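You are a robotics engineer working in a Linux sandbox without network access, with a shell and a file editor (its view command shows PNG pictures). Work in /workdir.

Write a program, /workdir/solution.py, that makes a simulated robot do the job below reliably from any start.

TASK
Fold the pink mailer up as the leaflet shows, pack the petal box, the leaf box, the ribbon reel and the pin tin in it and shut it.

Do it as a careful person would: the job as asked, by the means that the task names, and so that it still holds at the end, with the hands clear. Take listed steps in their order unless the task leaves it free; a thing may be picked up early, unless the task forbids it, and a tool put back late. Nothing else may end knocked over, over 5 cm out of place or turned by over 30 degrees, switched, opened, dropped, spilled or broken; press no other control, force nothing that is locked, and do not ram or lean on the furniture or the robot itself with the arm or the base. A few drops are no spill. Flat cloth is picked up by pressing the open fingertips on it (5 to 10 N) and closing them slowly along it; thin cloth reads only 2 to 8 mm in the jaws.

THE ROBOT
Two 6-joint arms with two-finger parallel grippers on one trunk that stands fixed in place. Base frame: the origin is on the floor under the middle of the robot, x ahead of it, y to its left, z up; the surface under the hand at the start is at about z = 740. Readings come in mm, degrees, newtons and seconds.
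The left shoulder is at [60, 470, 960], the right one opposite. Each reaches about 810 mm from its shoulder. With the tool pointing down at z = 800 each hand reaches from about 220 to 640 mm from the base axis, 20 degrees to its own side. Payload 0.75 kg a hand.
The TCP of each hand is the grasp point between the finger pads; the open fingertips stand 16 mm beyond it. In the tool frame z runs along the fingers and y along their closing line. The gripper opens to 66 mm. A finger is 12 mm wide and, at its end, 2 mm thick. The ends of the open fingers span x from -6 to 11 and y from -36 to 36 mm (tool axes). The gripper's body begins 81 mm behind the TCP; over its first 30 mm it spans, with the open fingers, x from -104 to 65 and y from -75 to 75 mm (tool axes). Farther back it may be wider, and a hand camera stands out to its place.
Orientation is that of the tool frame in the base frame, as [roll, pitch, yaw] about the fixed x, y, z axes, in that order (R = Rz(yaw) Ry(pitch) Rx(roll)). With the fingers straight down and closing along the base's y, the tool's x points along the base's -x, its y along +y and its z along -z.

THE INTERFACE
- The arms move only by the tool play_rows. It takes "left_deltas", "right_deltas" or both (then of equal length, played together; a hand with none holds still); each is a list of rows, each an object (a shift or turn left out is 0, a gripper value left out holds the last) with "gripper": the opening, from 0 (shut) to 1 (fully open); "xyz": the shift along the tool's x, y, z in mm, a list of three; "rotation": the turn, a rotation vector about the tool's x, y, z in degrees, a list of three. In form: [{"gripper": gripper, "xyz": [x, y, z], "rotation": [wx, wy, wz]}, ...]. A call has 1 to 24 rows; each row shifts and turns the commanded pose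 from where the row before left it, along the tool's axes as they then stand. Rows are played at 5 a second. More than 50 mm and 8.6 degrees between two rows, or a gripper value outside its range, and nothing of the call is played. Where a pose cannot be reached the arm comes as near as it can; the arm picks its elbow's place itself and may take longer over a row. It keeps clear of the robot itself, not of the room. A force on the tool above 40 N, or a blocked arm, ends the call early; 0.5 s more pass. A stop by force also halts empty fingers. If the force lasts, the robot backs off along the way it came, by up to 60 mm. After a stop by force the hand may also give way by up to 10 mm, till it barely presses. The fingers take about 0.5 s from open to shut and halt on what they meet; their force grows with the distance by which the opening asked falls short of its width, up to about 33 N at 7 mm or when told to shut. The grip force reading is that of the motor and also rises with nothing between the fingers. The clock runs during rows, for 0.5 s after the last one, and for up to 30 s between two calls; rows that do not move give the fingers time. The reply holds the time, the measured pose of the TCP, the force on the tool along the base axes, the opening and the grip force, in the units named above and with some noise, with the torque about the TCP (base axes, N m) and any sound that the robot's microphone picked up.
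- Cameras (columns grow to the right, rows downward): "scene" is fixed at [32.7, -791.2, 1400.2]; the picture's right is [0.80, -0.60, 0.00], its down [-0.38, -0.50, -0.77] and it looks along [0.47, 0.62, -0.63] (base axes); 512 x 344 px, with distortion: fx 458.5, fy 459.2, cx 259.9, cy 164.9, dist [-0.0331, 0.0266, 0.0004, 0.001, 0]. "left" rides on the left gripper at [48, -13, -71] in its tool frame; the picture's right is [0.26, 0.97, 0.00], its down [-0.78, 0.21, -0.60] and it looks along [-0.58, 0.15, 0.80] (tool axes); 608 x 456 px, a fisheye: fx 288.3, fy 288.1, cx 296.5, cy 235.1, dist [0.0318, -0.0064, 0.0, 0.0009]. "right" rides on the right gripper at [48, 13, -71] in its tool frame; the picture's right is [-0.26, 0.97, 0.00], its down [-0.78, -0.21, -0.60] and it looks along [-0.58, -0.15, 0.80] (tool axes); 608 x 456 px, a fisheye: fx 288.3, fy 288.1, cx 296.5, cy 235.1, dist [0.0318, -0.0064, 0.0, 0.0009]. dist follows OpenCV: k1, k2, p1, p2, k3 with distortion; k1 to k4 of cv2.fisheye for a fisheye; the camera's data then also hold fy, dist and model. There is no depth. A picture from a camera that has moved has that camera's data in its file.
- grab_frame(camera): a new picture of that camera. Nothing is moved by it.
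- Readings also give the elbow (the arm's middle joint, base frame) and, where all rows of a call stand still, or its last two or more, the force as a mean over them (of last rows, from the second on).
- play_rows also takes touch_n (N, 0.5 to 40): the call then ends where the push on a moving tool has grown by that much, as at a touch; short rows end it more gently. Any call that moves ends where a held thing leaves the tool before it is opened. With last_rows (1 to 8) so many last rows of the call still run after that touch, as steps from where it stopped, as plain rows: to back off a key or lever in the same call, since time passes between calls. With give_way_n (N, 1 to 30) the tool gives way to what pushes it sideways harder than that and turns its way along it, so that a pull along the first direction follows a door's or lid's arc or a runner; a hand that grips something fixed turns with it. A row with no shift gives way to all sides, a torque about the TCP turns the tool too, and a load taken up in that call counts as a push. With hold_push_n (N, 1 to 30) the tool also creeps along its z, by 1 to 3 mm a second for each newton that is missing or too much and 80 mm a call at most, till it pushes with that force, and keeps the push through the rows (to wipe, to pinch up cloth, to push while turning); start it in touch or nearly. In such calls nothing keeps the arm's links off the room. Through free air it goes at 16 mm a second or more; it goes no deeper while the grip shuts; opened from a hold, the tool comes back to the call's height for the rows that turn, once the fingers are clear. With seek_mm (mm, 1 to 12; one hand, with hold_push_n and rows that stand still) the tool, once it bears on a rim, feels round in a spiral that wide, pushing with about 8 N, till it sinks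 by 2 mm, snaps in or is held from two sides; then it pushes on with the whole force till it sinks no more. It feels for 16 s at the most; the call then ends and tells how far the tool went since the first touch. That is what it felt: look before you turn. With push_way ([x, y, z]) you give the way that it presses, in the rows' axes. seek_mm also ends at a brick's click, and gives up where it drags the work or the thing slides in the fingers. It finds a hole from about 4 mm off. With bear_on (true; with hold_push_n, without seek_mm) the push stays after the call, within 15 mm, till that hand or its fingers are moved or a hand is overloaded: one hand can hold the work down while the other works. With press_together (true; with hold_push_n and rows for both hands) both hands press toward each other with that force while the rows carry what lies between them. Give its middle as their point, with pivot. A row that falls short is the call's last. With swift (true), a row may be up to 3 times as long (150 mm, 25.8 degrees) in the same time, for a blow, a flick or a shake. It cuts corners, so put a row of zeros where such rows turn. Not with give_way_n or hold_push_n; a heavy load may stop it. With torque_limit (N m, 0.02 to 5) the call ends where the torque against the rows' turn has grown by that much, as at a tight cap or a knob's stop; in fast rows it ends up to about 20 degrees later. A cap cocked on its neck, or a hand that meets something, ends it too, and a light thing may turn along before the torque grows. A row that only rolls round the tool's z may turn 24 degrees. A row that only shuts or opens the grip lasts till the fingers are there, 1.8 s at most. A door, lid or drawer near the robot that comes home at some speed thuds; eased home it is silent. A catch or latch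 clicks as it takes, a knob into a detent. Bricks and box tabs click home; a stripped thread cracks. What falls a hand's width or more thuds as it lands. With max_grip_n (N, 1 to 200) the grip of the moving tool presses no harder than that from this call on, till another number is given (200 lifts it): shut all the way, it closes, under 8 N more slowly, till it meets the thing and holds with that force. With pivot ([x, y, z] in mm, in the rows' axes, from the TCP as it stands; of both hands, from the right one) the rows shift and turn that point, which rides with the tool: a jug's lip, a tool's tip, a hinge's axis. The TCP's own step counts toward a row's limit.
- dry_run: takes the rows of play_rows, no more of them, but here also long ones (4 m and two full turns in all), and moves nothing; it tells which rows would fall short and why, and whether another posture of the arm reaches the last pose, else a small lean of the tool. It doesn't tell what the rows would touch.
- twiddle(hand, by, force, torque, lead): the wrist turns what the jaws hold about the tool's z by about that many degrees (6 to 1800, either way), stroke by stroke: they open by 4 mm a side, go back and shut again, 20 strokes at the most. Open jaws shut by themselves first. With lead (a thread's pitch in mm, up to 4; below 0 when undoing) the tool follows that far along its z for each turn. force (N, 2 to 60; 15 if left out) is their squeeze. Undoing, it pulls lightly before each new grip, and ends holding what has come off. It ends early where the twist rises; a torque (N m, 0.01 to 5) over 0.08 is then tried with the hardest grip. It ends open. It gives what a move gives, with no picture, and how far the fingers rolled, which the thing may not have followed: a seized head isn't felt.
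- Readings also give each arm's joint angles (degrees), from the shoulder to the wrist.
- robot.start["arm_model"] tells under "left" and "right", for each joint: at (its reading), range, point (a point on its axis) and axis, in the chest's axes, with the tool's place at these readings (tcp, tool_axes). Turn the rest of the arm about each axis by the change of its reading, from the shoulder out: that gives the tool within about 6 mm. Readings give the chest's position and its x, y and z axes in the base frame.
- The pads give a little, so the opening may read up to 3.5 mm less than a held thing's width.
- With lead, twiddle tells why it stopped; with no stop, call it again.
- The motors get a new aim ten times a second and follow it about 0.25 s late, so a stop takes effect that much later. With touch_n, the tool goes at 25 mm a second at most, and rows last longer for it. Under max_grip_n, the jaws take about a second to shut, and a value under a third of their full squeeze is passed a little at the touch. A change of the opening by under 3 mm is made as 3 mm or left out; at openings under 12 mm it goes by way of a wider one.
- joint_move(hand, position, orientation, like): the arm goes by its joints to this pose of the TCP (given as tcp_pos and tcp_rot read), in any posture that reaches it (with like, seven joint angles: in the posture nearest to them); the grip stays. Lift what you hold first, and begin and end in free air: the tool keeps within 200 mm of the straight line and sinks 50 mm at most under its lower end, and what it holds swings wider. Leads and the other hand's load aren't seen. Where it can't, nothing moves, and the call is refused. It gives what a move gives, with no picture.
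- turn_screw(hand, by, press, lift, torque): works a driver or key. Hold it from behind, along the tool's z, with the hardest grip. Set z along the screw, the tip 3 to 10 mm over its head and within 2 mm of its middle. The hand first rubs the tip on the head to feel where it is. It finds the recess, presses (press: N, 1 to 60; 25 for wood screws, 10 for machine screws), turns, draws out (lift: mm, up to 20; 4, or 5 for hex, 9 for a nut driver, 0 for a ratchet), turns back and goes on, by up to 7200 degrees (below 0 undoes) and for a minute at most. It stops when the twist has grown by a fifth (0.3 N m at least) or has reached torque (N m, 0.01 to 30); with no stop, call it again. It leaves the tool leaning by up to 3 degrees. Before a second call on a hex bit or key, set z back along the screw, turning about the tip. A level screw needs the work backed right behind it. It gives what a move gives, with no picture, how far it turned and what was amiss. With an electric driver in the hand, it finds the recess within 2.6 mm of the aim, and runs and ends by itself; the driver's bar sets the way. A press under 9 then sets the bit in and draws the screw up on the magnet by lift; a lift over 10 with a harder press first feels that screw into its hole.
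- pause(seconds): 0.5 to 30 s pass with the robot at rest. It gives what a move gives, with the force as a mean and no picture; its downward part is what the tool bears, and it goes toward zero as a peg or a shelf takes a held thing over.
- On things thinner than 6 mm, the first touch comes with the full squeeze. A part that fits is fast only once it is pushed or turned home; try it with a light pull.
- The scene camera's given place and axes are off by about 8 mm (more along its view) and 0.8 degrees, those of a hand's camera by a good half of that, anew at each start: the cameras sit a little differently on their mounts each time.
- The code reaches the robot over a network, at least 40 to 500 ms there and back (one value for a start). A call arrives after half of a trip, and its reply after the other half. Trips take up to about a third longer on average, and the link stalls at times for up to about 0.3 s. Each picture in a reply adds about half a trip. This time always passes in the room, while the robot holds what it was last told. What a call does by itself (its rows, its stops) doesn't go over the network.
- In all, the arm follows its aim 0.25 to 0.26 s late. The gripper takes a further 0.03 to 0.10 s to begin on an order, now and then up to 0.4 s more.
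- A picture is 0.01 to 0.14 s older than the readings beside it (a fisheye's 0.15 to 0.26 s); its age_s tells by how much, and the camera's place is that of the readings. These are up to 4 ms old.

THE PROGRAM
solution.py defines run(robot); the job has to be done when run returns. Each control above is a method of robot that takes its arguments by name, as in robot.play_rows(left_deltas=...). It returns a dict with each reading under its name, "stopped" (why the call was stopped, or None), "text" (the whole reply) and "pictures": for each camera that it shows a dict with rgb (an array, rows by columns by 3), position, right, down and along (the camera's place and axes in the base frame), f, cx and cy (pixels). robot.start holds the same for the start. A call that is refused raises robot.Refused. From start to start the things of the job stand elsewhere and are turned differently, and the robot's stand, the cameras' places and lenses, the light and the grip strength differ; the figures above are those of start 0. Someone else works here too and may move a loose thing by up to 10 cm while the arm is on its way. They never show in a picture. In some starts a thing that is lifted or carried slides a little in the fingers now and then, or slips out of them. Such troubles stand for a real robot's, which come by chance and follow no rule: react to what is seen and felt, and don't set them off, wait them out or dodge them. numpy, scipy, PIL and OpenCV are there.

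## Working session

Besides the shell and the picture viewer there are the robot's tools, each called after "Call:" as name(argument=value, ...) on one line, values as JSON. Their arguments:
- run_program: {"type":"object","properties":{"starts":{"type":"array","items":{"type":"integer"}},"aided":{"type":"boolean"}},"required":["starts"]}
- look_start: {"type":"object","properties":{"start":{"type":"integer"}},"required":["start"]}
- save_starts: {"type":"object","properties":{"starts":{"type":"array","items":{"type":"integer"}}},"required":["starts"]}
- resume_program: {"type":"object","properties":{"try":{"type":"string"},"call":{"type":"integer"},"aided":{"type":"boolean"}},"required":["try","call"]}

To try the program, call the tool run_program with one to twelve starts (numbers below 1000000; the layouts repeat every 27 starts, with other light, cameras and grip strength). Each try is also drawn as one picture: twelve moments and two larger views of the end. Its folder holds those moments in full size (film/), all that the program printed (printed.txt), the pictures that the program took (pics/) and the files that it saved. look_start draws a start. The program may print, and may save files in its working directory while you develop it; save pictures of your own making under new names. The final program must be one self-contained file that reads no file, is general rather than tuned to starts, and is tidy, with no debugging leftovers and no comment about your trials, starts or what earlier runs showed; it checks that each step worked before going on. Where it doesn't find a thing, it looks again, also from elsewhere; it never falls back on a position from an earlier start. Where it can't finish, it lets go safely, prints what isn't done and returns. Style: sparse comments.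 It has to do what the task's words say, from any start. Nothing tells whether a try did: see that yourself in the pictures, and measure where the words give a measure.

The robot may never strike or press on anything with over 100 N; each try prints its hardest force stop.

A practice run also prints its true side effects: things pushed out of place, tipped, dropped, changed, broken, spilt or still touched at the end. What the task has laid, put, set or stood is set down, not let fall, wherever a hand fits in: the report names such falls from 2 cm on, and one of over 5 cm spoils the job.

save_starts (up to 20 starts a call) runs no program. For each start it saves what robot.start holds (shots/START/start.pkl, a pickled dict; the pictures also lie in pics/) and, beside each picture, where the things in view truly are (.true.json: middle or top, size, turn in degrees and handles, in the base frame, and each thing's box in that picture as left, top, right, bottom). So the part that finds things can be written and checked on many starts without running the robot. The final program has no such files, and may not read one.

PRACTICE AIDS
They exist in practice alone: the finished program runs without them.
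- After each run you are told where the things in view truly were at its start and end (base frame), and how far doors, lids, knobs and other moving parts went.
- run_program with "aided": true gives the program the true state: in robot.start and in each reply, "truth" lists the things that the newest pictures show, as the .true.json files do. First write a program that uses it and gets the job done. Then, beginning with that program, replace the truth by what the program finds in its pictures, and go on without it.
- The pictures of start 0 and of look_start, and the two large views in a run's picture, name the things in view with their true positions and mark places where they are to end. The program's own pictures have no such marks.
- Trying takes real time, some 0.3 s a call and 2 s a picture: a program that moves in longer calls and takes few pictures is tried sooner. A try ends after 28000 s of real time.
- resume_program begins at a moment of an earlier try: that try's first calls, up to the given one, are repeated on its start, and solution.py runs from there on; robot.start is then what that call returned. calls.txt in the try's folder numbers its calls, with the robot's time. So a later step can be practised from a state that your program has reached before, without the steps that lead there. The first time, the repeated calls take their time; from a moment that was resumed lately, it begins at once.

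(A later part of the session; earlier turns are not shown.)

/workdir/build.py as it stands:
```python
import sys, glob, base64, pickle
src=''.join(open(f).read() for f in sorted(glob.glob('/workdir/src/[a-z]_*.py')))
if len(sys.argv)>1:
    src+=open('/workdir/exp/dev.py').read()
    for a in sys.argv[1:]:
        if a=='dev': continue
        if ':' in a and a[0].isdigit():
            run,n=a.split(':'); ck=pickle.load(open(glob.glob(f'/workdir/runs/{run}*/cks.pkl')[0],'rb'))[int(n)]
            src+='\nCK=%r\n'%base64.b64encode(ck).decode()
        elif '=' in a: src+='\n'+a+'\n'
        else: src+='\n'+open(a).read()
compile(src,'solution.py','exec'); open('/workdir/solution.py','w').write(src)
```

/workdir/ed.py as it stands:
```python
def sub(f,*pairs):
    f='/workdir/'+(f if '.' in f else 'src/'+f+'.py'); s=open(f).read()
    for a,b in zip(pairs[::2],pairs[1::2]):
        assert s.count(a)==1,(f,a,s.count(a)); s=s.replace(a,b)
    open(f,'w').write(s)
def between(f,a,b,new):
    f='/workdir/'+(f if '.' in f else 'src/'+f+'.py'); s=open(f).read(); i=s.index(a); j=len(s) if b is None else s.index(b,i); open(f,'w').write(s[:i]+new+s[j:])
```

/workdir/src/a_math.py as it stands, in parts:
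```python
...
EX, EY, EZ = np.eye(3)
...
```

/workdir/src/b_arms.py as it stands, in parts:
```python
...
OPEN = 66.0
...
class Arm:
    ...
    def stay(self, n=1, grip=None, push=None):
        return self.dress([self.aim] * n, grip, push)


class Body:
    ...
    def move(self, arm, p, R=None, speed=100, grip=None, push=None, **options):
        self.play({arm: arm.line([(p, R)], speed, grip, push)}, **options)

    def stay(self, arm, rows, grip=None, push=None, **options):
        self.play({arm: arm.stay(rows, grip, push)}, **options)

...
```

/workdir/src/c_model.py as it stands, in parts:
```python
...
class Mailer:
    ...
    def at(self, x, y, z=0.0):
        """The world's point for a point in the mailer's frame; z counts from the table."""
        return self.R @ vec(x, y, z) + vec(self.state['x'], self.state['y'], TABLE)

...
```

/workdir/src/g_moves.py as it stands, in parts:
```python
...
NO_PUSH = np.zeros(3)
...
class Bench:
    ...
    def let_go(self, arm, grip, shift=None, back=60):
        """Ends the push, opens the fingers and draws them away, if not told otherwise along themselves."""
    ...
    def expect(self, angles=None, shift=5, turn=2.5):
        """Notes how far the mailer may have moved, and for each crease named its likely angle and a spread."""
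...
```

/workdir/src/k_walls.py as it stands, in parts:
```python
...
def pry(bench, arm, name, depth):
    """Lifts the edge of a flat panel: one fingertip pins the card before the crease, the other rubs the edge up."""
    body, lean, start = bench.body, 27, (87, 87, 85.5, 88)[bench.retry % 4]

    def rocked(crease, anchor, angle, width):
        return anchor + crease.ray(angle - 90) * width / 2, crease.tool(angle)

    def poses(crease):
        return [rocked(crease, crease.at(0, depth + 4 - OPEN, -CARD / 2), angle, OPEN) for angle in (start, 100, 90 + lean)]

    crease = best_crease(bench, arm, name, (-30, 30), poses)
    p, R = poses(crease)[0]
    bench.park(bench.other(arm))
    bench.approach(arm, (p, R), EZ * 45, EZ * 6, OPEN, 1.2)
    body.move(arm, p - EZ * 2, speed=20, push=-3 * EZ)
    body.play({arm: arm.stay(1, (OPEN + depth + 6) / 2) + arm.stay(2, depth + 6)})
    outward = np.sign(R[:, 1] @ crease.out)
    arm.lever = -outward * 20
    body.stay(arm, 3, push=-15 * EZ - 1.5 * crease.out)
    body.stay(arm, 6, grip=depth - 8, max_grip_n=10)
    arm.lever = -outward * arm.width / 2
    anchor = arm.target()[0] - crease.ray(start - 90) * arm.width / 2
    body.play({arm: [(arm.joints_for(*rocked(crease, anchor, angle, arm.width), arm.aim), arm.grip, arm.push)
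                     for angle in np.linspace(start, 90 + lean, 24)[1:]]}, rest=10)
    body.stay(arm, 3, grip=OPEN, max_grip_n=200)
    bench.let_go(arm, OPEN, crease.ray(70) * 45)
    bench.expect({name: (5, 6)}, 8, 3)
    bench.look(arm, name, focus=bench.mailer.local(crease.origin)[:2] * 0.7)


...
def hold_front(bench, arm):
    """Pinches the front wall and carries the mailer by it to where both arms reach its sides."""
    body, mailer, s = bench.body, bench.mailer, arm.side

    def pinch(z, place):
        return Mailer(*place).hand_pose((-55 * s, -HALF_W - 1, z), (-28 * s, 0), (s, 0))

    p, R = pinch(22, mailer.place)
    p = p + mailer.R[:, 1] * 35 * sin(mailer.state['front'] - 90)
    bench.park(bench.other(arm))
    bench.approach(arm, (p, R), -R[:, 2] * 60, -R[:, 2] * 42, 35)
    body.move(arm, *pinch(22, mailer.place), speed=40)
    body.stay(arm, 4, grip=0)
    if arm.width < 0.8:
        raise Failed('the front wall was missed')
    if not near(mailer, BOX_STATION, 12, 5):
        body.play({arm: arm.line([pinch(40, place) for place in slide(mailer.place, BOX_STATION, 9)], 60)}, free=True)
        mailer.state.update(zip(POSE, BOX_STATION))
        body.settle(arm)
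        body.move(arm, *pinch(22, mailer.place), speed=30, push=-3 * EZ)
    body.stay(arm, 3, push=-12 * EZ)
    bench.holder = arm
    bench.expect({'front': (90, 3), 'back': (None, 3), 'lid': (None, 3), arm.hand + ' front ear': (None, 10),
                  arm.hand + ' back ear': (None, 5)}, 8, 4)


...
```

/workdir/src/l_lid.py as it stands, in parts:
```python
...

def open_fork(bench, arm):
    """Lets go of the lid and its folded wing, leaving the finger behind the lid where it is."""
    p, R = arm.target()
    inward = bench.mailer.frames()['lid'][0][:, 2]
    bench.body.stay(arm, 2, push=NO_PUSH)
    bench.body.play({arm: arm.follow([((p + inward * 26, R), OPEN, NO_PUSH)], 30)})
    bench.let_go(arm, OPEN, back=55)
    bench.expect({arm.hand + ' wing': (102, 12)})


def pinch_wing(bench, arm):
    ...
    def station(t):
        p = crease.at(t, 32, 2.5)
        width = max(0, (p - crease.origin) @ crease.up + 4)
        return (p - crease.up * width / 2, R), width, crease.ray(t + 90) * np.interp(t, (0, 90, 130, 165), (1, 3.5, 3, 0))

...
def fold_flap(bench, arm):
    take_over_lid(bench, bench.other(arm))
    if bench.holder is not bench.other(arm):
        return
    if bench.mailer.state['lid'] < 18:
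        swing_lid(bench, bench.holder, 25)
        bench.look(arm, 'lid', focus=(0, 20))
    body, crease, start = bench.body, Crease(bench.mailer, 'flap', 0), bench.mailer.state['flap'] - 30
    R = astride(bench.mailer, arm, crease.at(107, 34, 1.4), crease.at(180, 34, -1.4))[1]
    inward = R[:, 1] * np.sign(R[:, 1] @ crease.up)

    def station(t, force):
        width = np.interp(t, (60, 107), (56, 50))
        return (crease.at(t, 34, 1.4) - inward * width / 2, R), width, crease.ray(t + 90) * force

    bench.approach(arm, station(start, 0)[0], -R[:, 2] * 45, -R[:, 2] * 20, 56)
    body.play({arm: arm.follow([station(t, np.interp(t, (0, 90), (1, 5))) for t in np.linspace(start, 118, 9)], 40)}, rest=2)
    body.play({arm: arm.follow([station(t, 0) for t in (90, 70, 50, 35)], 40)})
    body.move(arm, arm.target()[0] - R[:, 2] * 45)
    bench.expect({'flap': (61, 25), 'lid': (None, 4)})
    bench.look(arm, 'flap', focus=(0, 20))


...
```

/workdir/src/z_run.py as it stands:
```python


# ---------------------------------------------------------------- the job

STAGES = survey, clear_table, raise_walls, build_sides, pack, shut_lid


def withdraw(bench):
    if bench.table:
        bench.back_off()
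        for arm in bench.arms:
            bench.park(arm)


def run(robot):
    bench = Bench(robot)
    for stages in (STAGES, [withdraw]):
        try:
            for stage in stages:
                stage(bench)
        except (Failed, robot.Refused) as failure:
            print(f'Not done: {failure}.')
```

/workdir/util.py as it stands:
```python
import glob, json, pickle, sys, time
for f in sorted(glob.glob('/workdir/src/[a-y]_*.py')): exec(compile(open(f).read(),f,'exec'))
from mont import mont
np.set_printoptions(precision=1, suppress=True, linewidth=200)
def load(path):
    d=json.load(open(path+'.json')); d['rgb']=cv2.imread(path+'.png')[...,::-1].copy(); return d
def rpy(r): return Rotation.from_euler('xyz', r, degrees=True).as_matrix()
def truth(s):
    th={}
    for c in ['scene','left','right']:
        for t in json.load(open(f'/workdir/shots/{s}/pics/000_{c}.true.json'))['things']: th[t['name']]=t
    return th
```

```bash
cd /workdir && cp -r src old/src_058 && python3 - <<'E'
from ed import *
sub('k_walls',"""[1:]]}, rest=10)
    body.stay(arm, 3, grip=OPEN, max_grip_n=200)
""","""[1:]]}, rest=8)
    body.stay(arm, 2, push=-7 * EZ)
    body.move(arm, *rocked(crease, anchor, 90 + lean, OPEN), grip=OPEN, push=NO_PUSH, max_grip_n=200)
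""")
sub('l_lid',"np.interp(t, (0, 90, 130, 165), (1, 3.5, 3, 0))","np.interp(t, (-20, 10, 90, 130, 165), (1, 2.5, 3.5, 3, 0))",
"        p = crease.at(t, 32, 2.5)\n","        p = crease.at(t, np.interp(t, (30, 80), (35, 32)), 2.5)\n",
"""        open_fork(bench, arm)
        bench.expect({name: (50, 40)})
""","""        if arm.width < 0.8:
            bench.let_go(arm, 0)
        else:
            open_fork(bench, arm)
        bench.expect({name: (50, 40)})
""",
"        return (crease.at(t, 34, 1.4) - inward","        return (crease.at(t, np.interp(t, (30, 90), (39, 34)), 1.4) - inward",
"np.interp(t, (0, 90), (1, 5))","np.interp(t, (-20, 10, 90), (1, 3.5, 5))")
E
python3 build.py dev && OMP_NUM_THREADS=1 python3 fake.py 0 9 | tail -8
```

```text
0 t=958 calls=384 pics=41 cpu=4 aside [590  69]>[410 330] [506 258]>[510 300]
     hands -2 seat<roll<attempt<work_throu
9 t=952 calls=384 pics=41 cpu=4 aside [ 593 -108]>[ 560 -270] [ 274 -136]>[ 320 -330]
     hands -2 seat<roll<attempt<work_throu | leaflet 22 pick<put_aside<attempt<work_
```

Call:
run_program(starts=[19,21,22,24,25,26,3,8,13,23,14,15], aided=true)

```text
start 19: the program ran to its end; ended at 1201 s after 580 calls; force stops 0; side effects: none; picture: runs/059_start19/film.png
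truly, at the start (base frame, mm): pink mailer middle [363.0, -73.0, 741.0], turned -99.0 degrees; petal box middle [522.0, 129.0, 749.0], turned -27.0 degrees; pink mailer inside top [367.0, -73.0, 743.0], turned -99.0 degrees; leaf box middle [300.0, -395.0, 748.0], turned 107.0 degrees; ribbon reel middle [355.0, 196.0, 749.0], turned -174.0 degrees; pin tin middle [520.0, -291.0, 748.0], turned -179.0 degrees; pink mailer left outer wall middle [381.0, 41.0, 741.0], turned to -0.0 degrees (shut 90.0, open 0.0); pink mailer left wall top middle [385.0, 70.0, 741.0], turned to 0.0 degrees (shut 90.0, open 0.0); pink mailer left front ear middle [301.0, 47.0, 741.0], turned to -0.0 degrees (shut 90.0, open 0.0); pink mailer left inner wall middle [389.0, 99.0, 741.0], turned to 0.0 degrees (shut 90.0, open 0.0); pink mailer left back ear middle [458.0, 23.0, 741.0], turned to 0.0 degrees (shut 90.0, open 0.0); pink mailer front wall middle [284.0, -61.0, 741.0], turned to 0.0 degrees (shut 90.0, open 0.0); pink mailer right inner wall middle [337.0, -245.0, 741.0], turned to 0.0 degrees (shut 90.0, open 0.0); pink mailer right wall top middle [342.0, -216.0, 741.0], turned to 0.0 degrees (shut 90.0, open 0.0); pink mailer right outer wall middle [346.0, -187.0, 741.0], turned to -0.0 degrees (shut 90.0, open 0.0); pink mailer right back ear middle [426.0, -192.0, 741.0], turned to 0.0 degrees (shut 90.0, open 0.0)
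truly, at the end (base frame, mm): pink mailer middle [356.0, 32.0, 741.0], turned -104.0 degrees; pink mailer inside top [359.0, 31.0, 743.0], turned -104.0 degrees; pink mailer left wall top middle [387.0, 156.0, 780.0], turned to 52.3 degrees (shut 90.0, open 0.0); pink mailer left inner wall middle [381.0, 133.0, 794.0], turned to 62.8 degrees (shut 90.0, open 0.0); pink mailer left front ear middle [346.0, 123.0, 767.0], turned to 89.3 degrees (shut 90.0, open 0.0); pink mailer left outer wall middle [382.0, 137.0, 759.0], turned to 41.0 degrees (shut 90.0, open 0.0); pink mailer right wall top middle [334.0, -50.0, 795.0], turned to 85.4 degrees (shut 90.0, open 0.0); pink mailer right outer wall middle [334.0, -54.0, 768.0], turned to 89.5 degrees (shut 90.0, open 0.0); pink mailer right inner wall middle [335.0, -47.0, 769.0], turned to 93.8 degrees (shut 90.0, open 0.0); pink mailer front wall middle [302.0, 46.0, 768.0], turned to 88.1 degrees (shut 90.0, open 0.0); pink mailer right lid wing middle [338.0, -38.0, 773.0], turned to 103.3 degrees (shut 90.0, open 0.0); pink mailer tuck flap middle [305.0, 45.0, 767.0], turned to 88.4 degrees (shut 90.0, open 0.0); pink mailer lid middle [356.0, 32.0, 792.0], turned to 91.1 degrees (shut 90.0, open 0.0); pink mailer back wall middle [408.0, 19.0, 768.0], turned to 91.4 degrees (shut 90.0, open 0.0)
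truly, parts that move: pink mailer left outer wall turns from 90 (shut) to 0 (open) degrees: -0 at the start, -0 to 90.9 on the way, 41 at the end; pink mailer left wall top turns from 90 (shut) to 0 (open) degrees: 0 at the start, 0 to 99 on the way, 52.3 at the end; pink mailer left front ear turns from 90 (shut) to 0 (open) degrees: -0 at the start, -44.8 to 172 on the way, 89.3 at the end; pink mailer left inner wall turns from 90 (shut) to 0 (open) degrees: 0 at the start, 0 to 110.3 on the way, 62.8 at the end; pink mailer left back ear turns from 90 (shut) to 0 (open) degrees: 0 at the start, -40.3 to 172 on the way, 89.2 at the end; pink mailer front wall turns from 90 (shut) to 0 (open) degrees: 0 at the start, 0 to 150.8 on the way, 88.1 at the end; pink mailer right inner wall turns from 90 (shut) to 0 (open) degrees: 0 at the start, 0 to 104.8 on the way, 93.8 at the end; pink mailer right wall top turns from 90 (shut) to 0 (open) degrees: 0 at the start, 0 to 92.6 on the way, 85.4 at the end
DONE
repeats {'pack the pin tin': 2} clicks 2

start 21: the program ran to its end; ended at 1066 s after 533 calls; force stops 0; side effects: none; picture: runs/059_start21/film.png
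truly, at the start (base frame, mm): pink mailer middle [318.0, -50.0, 741.0], turned -77.0 degrees; petal box middle [569.0, 237.0, 749.0], turned 81.0 degrees; pink mailer inside top [322.0, -49.0, 743.0], turned -77.0 degrees; leaf box middle [532.0, -206.0, 748.0], turned 130.0 degrees; ribbon reel middle [404.0, 220.0, 749.0], turned 147.0 degrees; pin tin middle [341.0, -343.0, 748.0], turned -178.0 degrees; pink mailer left back ear middle [370.0, 74.0, 741.0], turned to 0.0 degrees (shut 90.0, open 0.0); pink mailer left wall top middle [285.0, 91.0, 741.0], turned to 0.0 degrees (shut 90.0, open 0.0); pink mailer right inner wall middle [358.0, -220.0, 741.0], turned to 0.0 degrees (shut 90.0, open 0.0); pink mailer left inner wall middle [278.0, 119.0, 741.0], turned to 0.0 degrees (shut 90.0, open 0.0); pink mailer left outer wall middle [291.0, 62.0, 741.0], turned to -0.0 degrees (shut 90.0, open 0.0); pink mailer right wall top middle [351.0, -191.0, 741.0], turned to 0.0 degrees (shut 90.0, open 0.0); pink mailer right outer wall middle [344.0, -162.0, 741.0], turned to -0.0 degrees (shut 90.0, open 0.0); pink mailer right back ear middle [420.0, -138.0, 741.0], turned to 0.0 degrees (shut 90.0, open 0.0); pink mailer left lid wing middle [453.0, 80.0, 741.0], turned to 0.0 degrees (shut 90.0, open 0.0); pink mailer right front ear middle [265.0, -174.0, 741.0], turned to -0.0 degrees (shut 90.0, open 0.0)
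truly, at the end (base frame, mm): pink mailer inside top [360.0, 14.0, 743.0], turned -100.0 degrees; pink mailer left wall top middle [372.0, 99.0, 795.0], turned to 82.4 degrees (shut 90.0, open 0.0); pink mailer left outer wall middle [372.0, 102.0, 768.0], turned to 89.5 degrees (shut 90.0, open 0.0); pink mailer right wall top middle [341.0, -69.0, 795.0], turned to 82.0 degrees (shut 90.0, open 0.0); pink mailer left inner wall middle [371.0, 95.0, 769.0], turned to 96.7 degrees (shut 90.0, open 0.0); pink mailer right outer wall middle [340.0, -72.0, 768.0], turned to 89.5 degrees (shut 90.0, open 0.0); pink mailer right inner wall middle [341.0, -65.0, 769.0], turned to 97.2 degrees (shut 90.0, open 0.0); pink mailer right lid wing middle [343.0, -57.0, 773.0], turned to 103.3 degrees (shut 90.0, open 0.0); pink mailer lid middle [357.0, 15.0, 792.0], turned to 91.5 degrees (shut 90.0, open 0.0); pink mailer front wall middle [302.0, 25.0, 768.0], turned to 89.2 degrees (shut 90.0, open 0.0); pink mailer tuck flap middle [305.0, 24.0, 767.0], turned to 88.0 degrees (shut 90.0, open 0.0); pink mailer back wall middle [409.0, 5.0, 768.0], turned to 91.0 degrees (shut 90.0, open 0.0)
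truly, parts that move: pink mailer left back ear turns from 90 (shut) to 0 (open) degrees: 0 at the start, -21.1 to 172 on the way, 89.5 at the end; pink mailer left wall top turns from 90 (shut) to 0 (open) degrees: 0 at the start, 0 to 94.6 on the way, 82.4 at the end; pink mailer right inner wall turns from 90 (shut) to 0 (open) degrees: 0 at the start, 0 to 101 on the way, 97.2 at the end; pink mailer left inner wall turns from 90 (shut) to 0 (open) degrees: 0 at the start, 0 to 108.8 on the way, 96.7 at the end; pink mailer left outer wall turns from 90 (shut) to 0 (open) degrees: -0 at the start, -0 to 90.9 on the way, 89.5 at the end; pink mailer right wall top turns from 90 (shut) to 0 (open) degrees: 0 at the start, 0 to 99 on the way, 82 at the end; pink mailer right outer wall turns from 90 (shut) to 0 (open) degrees: -0 at the start, -0 to 90.9 on the way, 89.5 at the end; pink mailer right back ear turns from 90 (shut) to 0 (open) degrees: 0 at the start, -40.4 to 172 on the way, 89.9 at the end
DONE
repeats {} clicks 4

start 22: the program ran to its end; ended at 1256 s after 562 calls; force stops 0; side effects: none; picture: runs/059_start22/film.png
truly, at the start (base frame, mm): pink mailer middle [280.0, -1.0, 741.0], turned -89.0 degrees; petal box middle [430.0, 217.0, 749.0], turned -42.0 degrees; pink mailer inside top [284.0, -1.0, 743.0], turned -89.0 degrees; leaf box middle [433.0, -229.0, 748.0], turned 59.0 degrees; ribbon reel middle [445.0, 336.0, 749.0], turned 74.0 degrees; pin tin middle [529.0, -285.0, 748.0], turned 10.0 degrees; pink mailer right inner wall middle [282.0, -175.0, 741.0], turned to 0.0 degrees (shut 90.0, open 0.0); pink mailer right wall top middle [282.0, -146.0, 741.0], turned to 0.0 degrees (shut 90.0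, open 0.0); pink mailer right outer wall middle [281.0, -116.0, 741.0], turned to -0.0 degrees (shut 90.0, open 0.0); pink mailer right back ear middle [361.0, -109.0, 741.0], turned to 0.0 degrees (shut 90.0, open 0.0); pink mailer right front ear middle [202.0, -110.0, 741.0], turned to -0.0 degrees (shut 90.0, open 0.0); pink mailer left inner wall middle [279.0, 173.0, 741.0], turned to 0.0 degrees (shut 90.0, open 0.0); pink mailer left wall top middle [279.0, 144.0, 741.0], turned to 0.0 degrees (shut 90.0, open 0.0); pink mailer left outer wall middle [279.0, 114.0, 741.0], turned to -0.0 degrees (shut 90.0, open 0.0); pink mailer right lid wing middle [443.0, -96.0, 741.0], turned to 0.0 degrees (shut 90.0, open 0.0); pink mailer left back ear middle [359.0, 108.0, 741.0], turned to 0.0 degrees (shut 90.0, open 0.0)
truly, at the end (base frame, mm): pink mailer middle [347.0, 6.0, 741.0], turned -101.0 degrees; pink mailer inside top [351.0, 5.0, 743.0], turned -101.0 degrees; pink mailer left wall top middle [363.0, 90.0, 795.0], turned to 82.4 degrees (shut 90.0, open 0.0); pink mailer right wall top middle [331.0, -78.0, 795.0], turned to 82.3 degrees (shut 90.0, open 0.0); pink mailer left outer wall middle [364.0, 93.0, 768.0], turned to 89.5 degrees (shut 90.0, open 0.0); pink mailer left inner wall middle [363.0, 86.0, 769.0], turned to 96.8 degrees (shut 90.0, open 0.0); pink mailer right outer wall middle [330.0, -81.0, 768.0], turned to 89.5 degrees (shut 90.0, open 0.0); pink mailer right inner wall middle [332.0, -74.0, 769.0], turned to 96.9 degrees (shut 90.0, open 0.0); pink mailer right lid wing middle [334.0, -65.0, 773.0], turned to 103.2 degrees (shut 90.0, open 0.0); pink mailer lid middle [348.0, 6.0, 792.0], turned to 91.5 degrees (shut 90.0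, open 0.0); pink mailer front wall middle [293.0, 17.0, 768.0], turned to 89.2 degrees (shut 90.0, open 0.0); pink mailer tuck flap middle [296.0, 16.0, 767.0], turned to 88.0 degrees (shut 90.0, open 0.0); pink mailer back wall middle [400.0, -4.0, 768.0], turned to 91.0 degrees (shut 90.0, open 0.0)
truly, parts that move: pink mailer right inner wall turns from 90 (shut) to 0 (open) degrees: 0 at the start, 0 to 101.3 on the way, 96.9 at the end; pink mailer right wall top turns from 90 (shut) to 0 (open) degrees: 0 at the start, 0 to 96.3 on the way, 82.3 at the end; pink mailer right outer wall turns from 90 (shut) to 0 (open) degrees: -0 at the start, -0 to 90.9 on the way, 89.5 at the end; pink mailer right back ear turns from 90 (shut) to 0 (open) degrees: 0 at the start, -65.2 to 172 on the way, 89.5 at the end; pink mailer right front ear turns from 90 (shut) to 0 (open) degrees: -0 at the start, -58.7 to 172 on the way, 89.5 at the end; pink mailer left inner wall turns from 90 (shut) to 0 (open) degrees: 0 at the start, 0 to 108.6 on the way, 96.8 at the end; pink mailer left wall top turns from 90 (shut) to 0 (open) degrees: 0 at the start, 0 to 98.5 on the way, 82.4 at the end; pink mailer left outer wall turns from 90 (shut) to 0 (open) degrees: -0 at the start, -0 to 90.8 on the way, 89.5 at the end
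DONE
repeats {'turn the blank': 2} clicks 4

start 24: the program ran to its end; ended at 1246 s after 583 calls; force stops 0; side effects: none; picture: runs/059_start24/film.png
truly, at the start (base frame, mm): pink mailer middle [279.0, 13.0, 741.0], turned -94.0 degrees; petal box middle [495.0, 202.0, 749.0], turned -72.0 degrees; pink mailer inside top [282.0, 13.0, 743.0], turned -94.0 degrees; leaf box middle [438.0, -245.0, 748.0], turned 121.0 degrees; ribbon reel middle [423.0, 351.0, 749.0], turned -72.0 degrees; pin tin middle [294.0, -299.0, 748.0], turned -105.0 degrees; pink mailer left back ear middle [365.0, 116.0, 741.0], turned to 0.0 degrees (shut 90.0, open 0.0); pink mailer left outer wall middle [286.0, 128.0, 741.0], turned to -0.0 degrees (shut 90.0, open 0.0); pink mailer left wall top middle [288.0, 158.0, 741.0], turned to 0.0 degrees (shut 90.0, open 0.0); pink mailer left inner wall middle [290.0, 187.0, 741.0], turned to 0.0 degrees (shut 90.0, open 0.0); pink mailer left lid wing middle [446.0, 98.0, 741.0], turned to 0.0 degrees (shut 90.0, open 0.0); pink mailer left front ear middle [206.0, 127.0, 741.0], turned to -0.0 degrees (shut 90.0, open 0.0); pink mailer back wall middle [359.0, 8.0, 741.0], turned to -0.0 degrees (shut 90.0, open 0.0); pink mailer lid middle [439.0, 2.0, 741.0], turned to -0.0 degrees (shut 90.0, open 0.0); pink mailer front wall middle [198.0, 19.0, 741.0], turned to 0.0 degrees (shut 90.0, open 0.0); pink mailer right inner wall middle [267.0, -161.0, 741.0], turned to 0.0 degrees (shut 90.0, open 0.0)
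truly, at the end (base frame, mm): pink mailer inside top [360.0, 4.0, 743.0], turned -105.0 degrees; pink mailer left wall top middle [379.0, 87.0, 795.0], turned to 82.4 degrees (shut 90.0, open 0.0); pink mailer right wall top middle [334.0, -78.0, 795.0], turned to 83.5 degrees (shut 90.0, open 0.0); pink mailer left outer wall middle [380.0, 90.0, 768.0], turned to 89.5 degrees (shut 90.0, open 0.0); pink mailer right outer wall middle [334.0, -81.0, 768.0], turned to 89.5 degrees (shut 90.0, open 0.0); pink mailer left inner wall middle [378.0, 83.0, 769.0], turned to 96.8 degrees (shut 90.0, open 0.0); pink mailer right inner wall middle [335.0, -74.0, 769.0], turned to 95.7 degrees (shut 90.0, open 0.0); pink mailer right lid wing middle [338.0, -66.0, 773.0], turned to 103.3 degrees (shut 90.0, open 0.0); pink mailer front wall middle [304.0, 19.0, 768.0], turned to 89.3 degrees (shut 90.0, open 0.0); pink mailer tuck flap middle [307.0, 18.0, 767.0], turned to 88.1 degrees (shut 90.0, open 0.0); pink mailer lid middle [357.0, 4.0, 792.0], turned to 91.4 degrees (shut 90.0, open 0.0); pink mailer back wall middle [409.0, -9.0, 768.0], turned to 91.1 degrees (shut 90.0, open 0.0)
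truly, parts that move: pink mailer left back ear turns from 90 (shut) to 0 (open) degrees: 0 at the start, -63.3 to 172 on the way, 89.8 at the end; pink mailer left outer wall turns from 90 (shut) to 0 (open) degrees: -0 at the start, -0 to 90.9 on the way, 89.5 at the end; pink mailer left wall top turns from 90 (shut) to 0 (open) degrees: 0 at the start, 0 to 99 on the way, 82.4 at the end; pink mailer left inner wall turns from 90 (shut) to 0 (open) degrees: 0 at the start, 0 to 101.7 on the way, 96.8 at the end; pink mailer left lid wing turns from 90 (shut) to 0 (open) degrees: 0 at the start, 0 to 172 on the way, 102.1 at the end; pink mailer left front ear turns from 90 (shut) to 0 (open) degrees: -0 at the start, -54.6 to 172 on the way, 89.6 at the end; pink mailer back wall turns from 90 (shut) to 0 (open) degrees: -0 at the start, -0 to 157 on the way, 91.1 at the end; pink mailer lid turns from 90 (shut) to 0 (open) degrees: -0 at the start, -103.1 to 91.4 on the way, 91.4 at the end
DONE
repeats {'turn the blank': 2} clicks 4

start 25: the program ran to its end; ended at 1240 s after 583 calls; force stops 0; side effects: none; picture: runs/059_start25/film.png
truly, at the start (base frame, mm): pink mailer middle [355.0, -49.0, 741.0], turned -77.0 degrees; petal box middle [517.0, 253.0, 749.0], turned 12.0 degrees; pink mailer inside top [359.0, -48.0, 743.0], turned -77.0 degrees; leaf box middle [348.0, -378.0, 748.0], turned -53.0 degrees; ribbon reel middle [485.0, 168.0, 749.0], turned 130.0 degrees; pin tin middle [292.0, -270.0, 748.0], turned 102.0 degrees; pink mailer left back ear middle [407.0, 75.0, 741.0], turned to 0.0 degrees (shut 90.0, open 0.0); pink mailer left wall top middle [322.0, 92.0, 741.0], turned to 0.0 degrees (shut 90.0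, open 0.0); pink mailer left inner wall middle [315.0, 121.0, 741.0], turned to 0.0 degrees (shut 90.0, open 0.0); pink mailer left outer wall middle [328.0, 63.0, 741.0], turned to -0.0 degrees (shut 90.0, open 0.0); pink mailer left lid wing middle [490.0, 82.0, 741.0], turned to 0.0 degrees (shut 90.0, open 0.0); pink mailer back wall middle [434.0, -30.0, 741.0], turned to -0.0 degrees (shut 90.0, open 0.0); pink mailer left front ear middle [252.0, 39.0, 741.0], turned to -0.0 degrees (shut 90.0, open 0.0); pink mailer lid middle [511.0, -12.0, 741.0], turned to -0.0 degrees (shut 90.0, open 0.0); pink mailer tuck flap middle [585.0, 5.0, 741.0], turned to -0.0 degrees (shut 90.0, open 0.0); pink mailer front wall middle [276.0, -67.0, 741.0], turned to 0.0 degrees (shut 90.0, open 0.0)
truly, at the end (base frame, mm): pink mailer middle [346.0, 3.0, 741.0], turned -100.0 degrees; pink mailer inside top [350.0, 2.0, 743.0], turned -100.0 degrees; pink mailer left wall top middle [361.0, 86.0, 795.0], turned to 81.0 degrees (shut 90.0, open 0.0); pink mailer right wall top middle [331.0, -81.0, 795.0], turned to 82.7 degrees (shut 90.0, open 0.0); pink mailer left outer wall middle [362.0, 90.0, 768.0], turned to 89.5 degrees (shut 90.0, open 0.0); pink mailer left inner wall middle [360.0, 83.0, 770.0], turned to 98.1 degrees (shut 90.0, open 0.0); pink mailer right outer wall middle [330.0, -85.0, 768.0], turned to 89.5 degrees (shut 90.0, open 0.0); pink mailer right inner wall middle [331.0, -78.0, 769.0], turned to 96.5 degrees (shut 90.0, open 0.0); pink mailer right lid wing middle [333.0, -69.0, 773.0], turned to 103.3 degrees (shut 90.0, open 0.0); pink mailer lid middle [347.0, 2.0, 792.0], turned to 91.5 degrees (shut 90.0, open 0.0); pink mailer front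 wall middle [292.0, 12.0, 768.0], turned to 89.2 degrees (shut 90.0, open 0.0); pink mailer tuck flap middle [295.0, 12.0, 767.0], turned to 88.0 degrees (shut 90.0, open 0.0); pink mailer back wall middle [399.0, -7.0, 768.0], turned to 91.0 degrees (shut 90.0, open 0.0)
truly, parts that move: pink mailer left back ear turns from 90 (shut) to 0 (open) degrees: 0 at the start, -21.1 to 172 on the way, 89.5 at the end; pink mailer left wall top turns from 90 (shut) to 0 (open) degrees: 0 at the start, 0 to 92.6 on the way, 81 at the end; pink mailer left inner wall turns from 90 (shut) to 0 (open) degrees: 0 at the start, 0 to 108.6 on the way, 98.1 at the end; pink mailer left outer wall turns from 90 (shut) to 0 (open) degrees: -0 at the start, -0 to 90.9 on the way, 89.5 at the end; pink mailer left lid wing turns from 90 (shut) to 0 (open) degrees: 0 at the start, -0.4 to 172 on the way, 102.1 at the end; pink mailer back wall turns from 90 (shut) to 0 (open) degrees: -0 at the start, -0 to 151 on the way, 91 at the end; pink mailer left front ear turns from 90 (shut) to 0 (open) degrees: -0 at the start, -40.6 to 172 on the way, 89.5 at the end; pink mailer lid turns from 90 (shut) to 0 (open) degrees: -0 at the start, -100.1 to 91.5 on the way, 91.5 at the end
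DONE
repeats {} clicks 4

start 26: the program ran to its end; ended at 1196 s after 597 calls; force stops 0; side effects: none; picture: runs/059_start26/film.png
truly, at the start (base frame, mm): pink mailer middle [342.0, 70.0, 741.0], turned -76.0 degrees; petal box middle [435.0, 311.0, 749.0], turned -14.0 degrees; pink mailer inside top [346.0, 71.0, 743.0], turned -76.0 degrees; leaf box middle [441.0, -219.0, 748.0], turned 53.0 degrees; ribbon reel middle [389.0, 420.0, 749.0], turned -150.0 degrees; pin tin middle [303.0, -183.0, 748.0], turned 138.0 degrees; pink mailer left inner wall middle [299.0, 239.0, 741.0], turned to 0.0 degrees (shut 90.0, open 0.0); pink mailer left wall top middle [307.0, 210.0, 741.0], turned to 0.0 degrees (shut 90.0, open 0.0); pink mailer left back ear middle [393.0, 195.0, 741.0], turned to 0.0 degrees (shut 90.0, open 0.0); pink mailer right front ear middle [292.0, -55.0, 741.0], turned to -0.0 degrees (shut 90.0, open 0.0); pink mailer left outer wall middle [314.0, 181.0, 741.0], turned to -0.0 degrees (shut 90.0, open 0.0); pink mailer right outer wall middle [370.0, -42.0, 741.0], turned to -0.0 degrees (shut 90.0, open 0.0); pink mailer right wall top middle [378.0, -71.0, 741.0], turned to 0.0 degrees (shut 90.0, open 0.0); pink mailer right inner wall middle [385.0, -99.0, 741.0], turned to 0.0 degrees (shut 90.0, open 0.0); pink mailer left lid wing middle [475.0, 203.0, 741.0], turned to 0.0 degrees (shut 90.0, open 0.0); pink mailer front wall middle [264.0, 50.0, 741.0], turned to 0.0 degrees (shut 90.0, open 0.0)
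truly, at the end (base frame, mm): pink mailer inside top [367.0, 6.0, 743.0], turned -101.0 degrees; pink mailer left wall top middle [379.0, 91.0, 794.0], turned to 90.6 degrees (shut 90.0, open 0.0); pink mailer right wall top middle [347.0, -77.0, 795.0], turned to 81.9 degrees (shut 90.0, open 0.0); pink mailer left outer wall middle [379.0, 94.0, 768.0], turned to 89.5 degrees (shut 90.0, open 0.0); pink mailer left inner wall middle [378.0, 87.0, 768.0], turned to 88.6 degrees (shut 90.0, open 0.0); pink mailer left lid wing middle [377.0, 79.0, 773.0], turned to 101.9 degrees (shut 90.0, open 0.0); pink mailer right outer wall middle [347.0, -80.0, 768.0], turned to 89.5 degrees (shut 90.0, open 0.0); pink mailer right inner wall middle [348.0, -73.0, 769.0], turned to 97.3 degrees (shut 90.0, open 0.0); pink mailer right lid wing middle [350.0, -64.0, 773.0], turned to 103.3 degrees (shut 90.0, open 0.0); pink mailer front wall middle [309.0, 17.0, 768.0], turned to 89.4 degrees (shut 90.0, open 0.0); pink mailer tuck flap middle [312.0, 17.0, 767.0], turned to 88.0 degrees (shut 90.0, open 0.0); pink mailer lid middle [364.0, 7.0, 792.0], turned to 91.5 degrees (shut 90.0, open 0.0); pink mailer back wall middle [416.0, -3.0, 768.0], turned to 91.0 degrees (shut 90.0, open 0.0); leaflet middle [711.0, 215.0, 873.0], turned -78.0 degrees
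truly, parts that move: pink mailer left inner wall turns from 90 (shut) to 0 (open) degrees: 0 at the start, 0 to 100.5 on the way, 88.6 at the end; pink mailer left wall top turns from 90 (shut) to 0 (open) degrees: 0 at the start, 0 to 98.9 on the way, 90.6 at the end; pink mailer left back ear turns from 90 (shut) to 0 (open) degrees: 0 at the start, -35.1 to 171.7 on the way, 89.5 at the end; pink mailer right front ear turns from 90 (shut) to 0 (open) degrees: -0 at the start, -31.5 to 172 on the way, 89.6 at the end; pink mailer left outer wall turns from 90 (shut) to 0 (open) degrees: -0 at the start, -0 to 90.7 on the way, 89.5 at the end; pink mailer right outer wall turns from 90 (shut) to 0 (open) degrees: -0 at the start, -0 to 90.9 on the way, 89.5 at the end; pink mailer right wall top turns from 90 (shut) to 0 (open) degrees: 0 at the start, 0 to 99.1 on the way, 81.9 at the end; pink mailer right inner wall turns from 90 (shut) to 0 (open) degrees: 0 at the start, 0 to 116.4 on the way, 97.3 at the end
DONE
repeats {'lock the right wall': 2} clicks 4

start 3: the program ran to its end; ended at 1198 s after 578 calls; force stops 0; side effects: none; picture: runs/059_start3/film.png
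truly, at the start (base frame, mm): pink mailer middle [263.0, -42.0, 741.0], turned -91.0 degrees; petal box middle [358.0, 287.0, 749.0], turned -114.0 degrees; pink mailer inside top [267.0, -42.0, 743.0], turned -91.0 degrees; leaf box middle [390.0, -350.0, 748.0], turned -153.0 degrees; ribbon reel middle [308.0, 387.0, 749.0], turned -100.0 degrees; pin tin middle [467.0, -262.0, 748.0], turned -42.0 degrees; pink mailer right lid wing middle [422.0, -142.0, 741.0], turned to 0.0 degrees (shut 90.0, open 0.0); pink mailer right back ear middle [340.0, -153.0, 741.0], turned to 0.0 degrees (shut 90.0, open 0.0); pink mailer right inner wall middle [259.0, -216.0, 741.0], turned to 0.0 degrees (shut 90.0, open 0.0); pink mailer right wall top middle [260.0, -187.0, 741.0], turned to 0.0 degrees (shut 90.0, open 0.0); pink mailer right outer wall middle [260.0, -157.0, 741.0], turned to -0.0 degrees (shut 90.0, open 0.0); pink mailer lid middle [423.0, -46.0, 741.0], turned to -0.0 degrees (shut 90.0, open 0.0); pink mailer tuck flap middle [499.0, -47.0, 741.0], turned to -0.0 degrees (shut 90.0, open 0.0); pink mailer left inner wall middle [267.0, 132.0, 741.0], turned to 0.0 degrees (shut 90.0, open 0.0); pink mailer left wall top middle [266.0, 103.0, 741.0], turned to 0.0 degrees (shut 90.0, open 0.0); pink mailer back wall middle [344.0, -44.0, 741.0], turned to -0.0 degrees (shut 90.0, open 0.0)
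truly, at the end (base frame, mm): pink mailer inside top [360.0, 6.0, 743.0], turned -103.0 degrees; pink mailer left wall top middle [375.0, 90.0, 795.0], turned to 82.5 degrees (shut 90.0, open 0.0); pink mailer right wall top middle [338.0, -77.0, 795.0], turned to 82.6 degrees (shut 90.0, open 0.0); pink mailer right outer wall middle [337.0, -80.0, 768.0], turned to 89.5 degrees (shut 90.0, open 0.0); pink mailer left outer wall middle [376.0, 93.0, 768.0], turned to 89.5 degrees (shut 90.0, open 0.0); pink mailer left inner wall middle [374.0, 86.0, 769.0], turned to 96.6 degrees (shut 90.0, open 0.0); pink mailer right inner wall middle [339.0, -73.0, 769.0], turned to 96.6 degrees (shut 90.0, open 0.0); pink mailer right lid wing middle [341.0, -64.0, 773.0], turned to 103.3 degrees (shut 90.0, open 0.0); pink mailer front wall middle [303.0, 19.0, 768.0], turned to 89.4 degrees (shut 90.0, open 0.0); pink mailer tuck flap middle [306.0, 18.0, 767.0], turned to 88.0 degrees (shut 90.0, open 0.0); pink mailer lid middle [357.0, 6.0, 792.0], turned to 91.5 degrees (shut 90.0, open 0.0); pink mailer back wall middle [409.0, -5.0, 768.0], turned to 91.0 degrees (shut 90.0, open 0.0)
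truly, parts that move: pink mailer right lid wing turns from 90 (shut) to 0 (open) degrees: 0 at the start, 0 to 172 on the way, 103.3 at the end; pink mailer right back ear turns from 90 (shut) to 0 (open) degrees: 0 at the start, -37.8 to 172 on the way, 89.5 at the end; pink mailer right inner wall turns from 90 (shut) to 0 (open) degrees: 0 at the start, 0 to 110.4 on the way, 96.6 at the end; pink mailer right wall top turns from 90 (shut) to 0 (open) degrees: 0 at the start, 0 to 98.8 on the way, 82.6 at the end; pink mailer right outer wall turns from 90 (shut) to 0 (open) degrees: -0 at the start, -0 to 90.8 on the way, 89.5 at the end; pink mailer lid turns from 90 (shut) to 0 (open) degrees: -0 at the start, -103.8 to 91.5 on the way, 91.5 at the end; pink mailer tuck flap turns from 90 (shut) to 0 (open) degrees: -0 at the start, -0.5 to 117.1 on the way, 88 at the end; pink mailer left inner wall turns from 90 (shut) to 0 (open) degrees: 0 at the start, 0 to 111 on the way, 96.6 at the end
DONE
repeats {'turn the blank': 2} clicks 4

start 8: the program ran to its end; ended at 1348 s after 610 calls; force stops 0; side effects: pin tin was let fall 2 cm into its place; picture: runs/059_start8/film.png
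truly, at the start (base frame, mm): pink mailer middle [327.0, 92.0, 741.0], turned -95.0 degrees; petal box middle [394.0, 425.0, 749.0], turned 168.0 degrees; pink mailer inside top [331.0, 92.0, 743.0], turned -95.0 degrees; leaf box middle [285.0, -286.0, 748.0], turned -173.0 degrees; ribbon reel middle [276.0, 339.0, 749.0], turned 147.0 degrees; pin tin middle [360.0, -179.0, 748.0], turned 54.0 degrees; pink mailer right wall top middle [314.0, -52.0, 741.0], turned to 0.0 degrees (shut 90.0, open 0.0); pink mailer right outer wall middle [316.0, -22.0, 741.0], turned to -0.0 degrees (shut 90.0, open 0.0); pink mailer right back ear middle [396.0, -23.0, 741.0], turned to 0.0 degrees (shut 90.0, open 0.0); pink mailer right inner wall middle [311.0, -81.0, 741.0], turned to 0.0 degrees (shut 90.0, open 0.0); pink mailer right front ear middle [238.0, -9.0, 741.0], turned to -0.0 degrees (shut 90.0, open 0.0); pink mailer right lid wing middle [479.0, -18.0, 741.0], turned to 0.0 degrees (shut 90.0, open 0.0); pink mailer back wall middle [407.0, 85.0, 741.0], turned to -0.0 degrees (shut 90.0, open 0.0); pink mailer front wall middle [246.0, 100.0, 741.0], turned to 0.0 degrees (shut 90.0, open 0.0); pink mailer lid middle [486.0, 78.0, 741.0], turned to -0.0 degrees (shut 90.0, open 0.0); pink mailer tuck flap middle [562.0, 72.0, 741.0], turned to -0.0 degrees (shut 90.0, open 0.0)
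truly, at the end (base frame, mm): pink mailer middle [365.0, 97.0, 741.0], turned -113.0 degrees; pink mailer inside top [369.0, 96.0, 743.0], turned -113.0 degrees; pin tin middle [375.0, -27.0, 748.0], turned 133.0 degrees; pink mailer left wall top middle [398.0, 176.0, 795.0], turned to 82.5 degrees (shut 90.0, open 0.0); pink mailer left front ear middle [369.0, 188.0, 767.0], turned to 89.5 degrees (shut 90.0, open 0.0); pink mailer left outer wall middle [399.0, 179.0, 768.0], turned to 89.5 degrees (shut 90.0, open 0.0); pink mailer left inner wall middle [396.0, 172.0, 769.0], turned to 96.7 degrees (shut 90.0, open 0.0); pink mailer left lid wing middle [393.0, 164.0, 773.0], turned to 102.2 degrees (shut 90.0, open 0.0); pink mailer front wall middle [314.0, 118.0, 768.0], turned to 89.2 degrees (shut 90.0, open 0.0); pink mailer tuck flap middle [317.0, 117.0, 767.0], turned to 88.0 degrees (shut 90.0, open 0.0); pink mailer lid middle [366.0, 97.0, 792.0], turned to 91.5 degrees (shut 90.0, open 0.0); pink mailer back wall middle [415.0, 77.0, 768.0], turned to 91.0 degrees (shut 90.0, open 0.0); pink mailer right wall top middle [332.0, 19.0, 795.0], turned to 82.5 degrees (shut 90.0, open 0.0); pink mailer right lid wing middle [338.0, 30.0, 773.0], turned to 103.2 degrees (shut 90.0, open 0.0); pink mailer right inner wall middle [334.0, 22.0, 769.0], turned to 96.7 degrees (shut 90.0, open 0.0); pink mailer right outer wall middle [331.0, 16.0, 768.0], turned to 89.5 degrees (shut 90.0, open 0.0)
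truly, parts that move: pink mailer right wall top turns from 90 (shut) to 0 (open) degrees: 0 at the start, 0 to 91 on the way, 82.5 at the end; pink mailer right outer wall turns from 90 (shut) to 0 (open) degrees: -0 at the start, -0 to 90.9 on the way, 89.5 at the end; pink mailer right back ear turns from 90 (shut) to 0 (open) degrees: 0 at the start, -21.2 to 171.1 on the way, 89.5 at the end; pink mailer right inner wall turns from 90 (shut) to 0 (open) degrees: 0 at the start, 0 to 111.2 on the way, 96.7 at the end; pink mailer right front ear turns from 90 (shut) to 0 (open) degrees: -0 at the start, -34.1 to 172 on the way, 89.5 at the end; pink mailer right lid wing turns from 90 (shut) to 0 (open) degrees: 0 at the start, -0.4 to 172 on the way, 103.2 at the end; pink mailer back wall turns from 90 (shut) to 0 (open) degrees: -0 at the start, -0 to 151 on the way, 91 at the end; pink mailer front wall turns from 90 (shut) to 0 (open) degrees: 0 at the start, 0 to 148.2 on the way, 89.2 at the end
DONE
repeats {'turn the blank': 2, 'raise the front wall': 3, 'raise the back wall': 3} clicks 4

start 13: the program ran to its end; ended at 1125 s after 534 calls; force stops 0; side effects: none; picture: runs/059_start13/film.png
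truly, at the start (base frame, mm): pink mailer middle [370.0, 78.0, 741.0], turned -111.0 degrees; petal box middle [589.0, 370.0, 749.0], turned 176.0 degrees; pink mailer inside top [374.0, 76.0, 743.0], turned -111.0 degrees; leaf box middle [332.0, -266.0, 748.0], turned -24.0 degrees; ribbon reel middle [586.0, 291.0, 749.0], turned -143.0 degrees; pin tin middle [564.0, -151.0, 748.0], turned -133.0 degrees; pink mailer right wall top middle [318.0, -57.0, 741.0], turned to 0.0 degrees (shut 90.0, open 0.0); pink mailer right inner wall middle [308.0, -85.0, 741.0], turned to 0.0 degrees (shut 90.0, open 0.0); pink mailer right outer wall middle [329.0, -29.0, 741.0], turned to -0.0 degrees (shut 90.0, open 0.0); pink mailer right back ear middle [405.0, -52.0, 741.0], turned to 0.0 degrees (shut 90.0, open 0.0); pink mailer right front ear middle [257.0, 5.0, 741.0], turned to -0.0 degrees (shut 90.0, open 0.0); pink mailer right lid wing middle [486.0, -70.0, 741.0], turned to 0.0 degrees (shut 90.0, open 0.0); pink mailer back wall middle [446.0, 49.0, 741.0], turned to -0.0 degrees (shut 90.0, open 0.0); pink mailer left inner wall middle [433.0, 240.0, 741.0], turned to 0.0 degrees (shut 90.0, open 0.0); pink mailer left wall top middle [422.0, 213.0, 741.0], turned to 0.0 degrees (shut 90.0, open 0.0); pink mailer front wall middle [295.0, 107.0, 741.0], turned to 0.0 degrees (shut 90.0, open 0.0)
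truly, at the end (base frame, mm): pink mailer inside top [355.0, 6.0, 743.0], turned -103.0 degrees; pink mailer left wall top middle [371.0, 90.0, 795.0], turned to 82.0 degrees (shut 90.0, open 0.0); pink mailer right wall top middle [332.0, -76.0, 795.0], turned to 81.3 degrees (shut 90.0, open 0.0); pink mailer left outer wall middle [372.0, 93.0, 768.0], turned to 89.5 degrees (shut 90.0, open 0.0); pink mailer right outer wall middle [331.0, -80.0, 768.0], turned to 89.5 degrees (shut 90.0, open 0.0); pink mailer left inner wall middle [370.0, 86.0, 769.0], turned to 97.1 degrees (shut 90.0, open 0.0); pink mailer right inner wall middle [333.0, -73.0, 770.0], turned to 97.9 degrees (shut 90.0, open 0.0); pink mailer right lid wing middle [335.0, -64.0, 773.0], turned to 103.3 degrees (shut 90.0, open 0.0); pink mailer front wall middle [298.0, 19.0, 768.0], turned to 89.4 degrees (shut 90.0, open 0.0); pink mailer tuck flap middle [301.0, 18.0, 767.0], turned to 88.0 degrees (shut 90.0, open 0.0); pink mailer lid middle [352.0, 6.0, 792.0], turned to 91.5 degrees (shut 90.0, open 0.0); pink mailer back wall middle [404.0, -6.0, 768.0], turned to 91.0 degrees (shut 90.0, open 0.0)
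truly, parts that move: pink mailer right wall top turns from 90 (shut) to 0 (open) degrees: 0 at the start, 0 to 93.1 on the way, 81.3 at the end; pink mailer right inner wall turns from 90 (shut) to 0 (open) degrees: 0 at the start, 0 to 111.1 on the way, 97.9 at the end; pink mailer right outer wall turns from 90 (shut) to 0 (open) degrees: -0 at the start, -0 to 90.9 on the way, 89.5 at the end; pink mailer right back ear turns from 90 (shut) to 0 (open) degrees: 0 at the start, -21.2 to 172 on the way, 89.7 at the end; pink mailer right front ear turns from 90 (shut) to 0 (open) degrees: -0 at the start, -42.2 to 172 on the way, 89.5 at the end; pink mailer right lid wing turns from 90 (shut) to 0 (open) degrees: 0 at the start, -0.5 to 172 on the way, 103.3 at the end; pink mailer back wall turns from 90 (shut) to 0 (open) degrees: -0 at the start, -0 to 151.1 on the way, 91 at the end; pink mailer left inner wall turns from 90 (shut) to 0 (open) degrees: 0 at the start, 0 to 107.3 on the way, 97.1 at the end
DONE
repeats {} clicks 4

start 23: the program ran to its end; ended at 1074 s after 544 calls; force stops 0; side effects: none; picture: runs/059_start23/film.png
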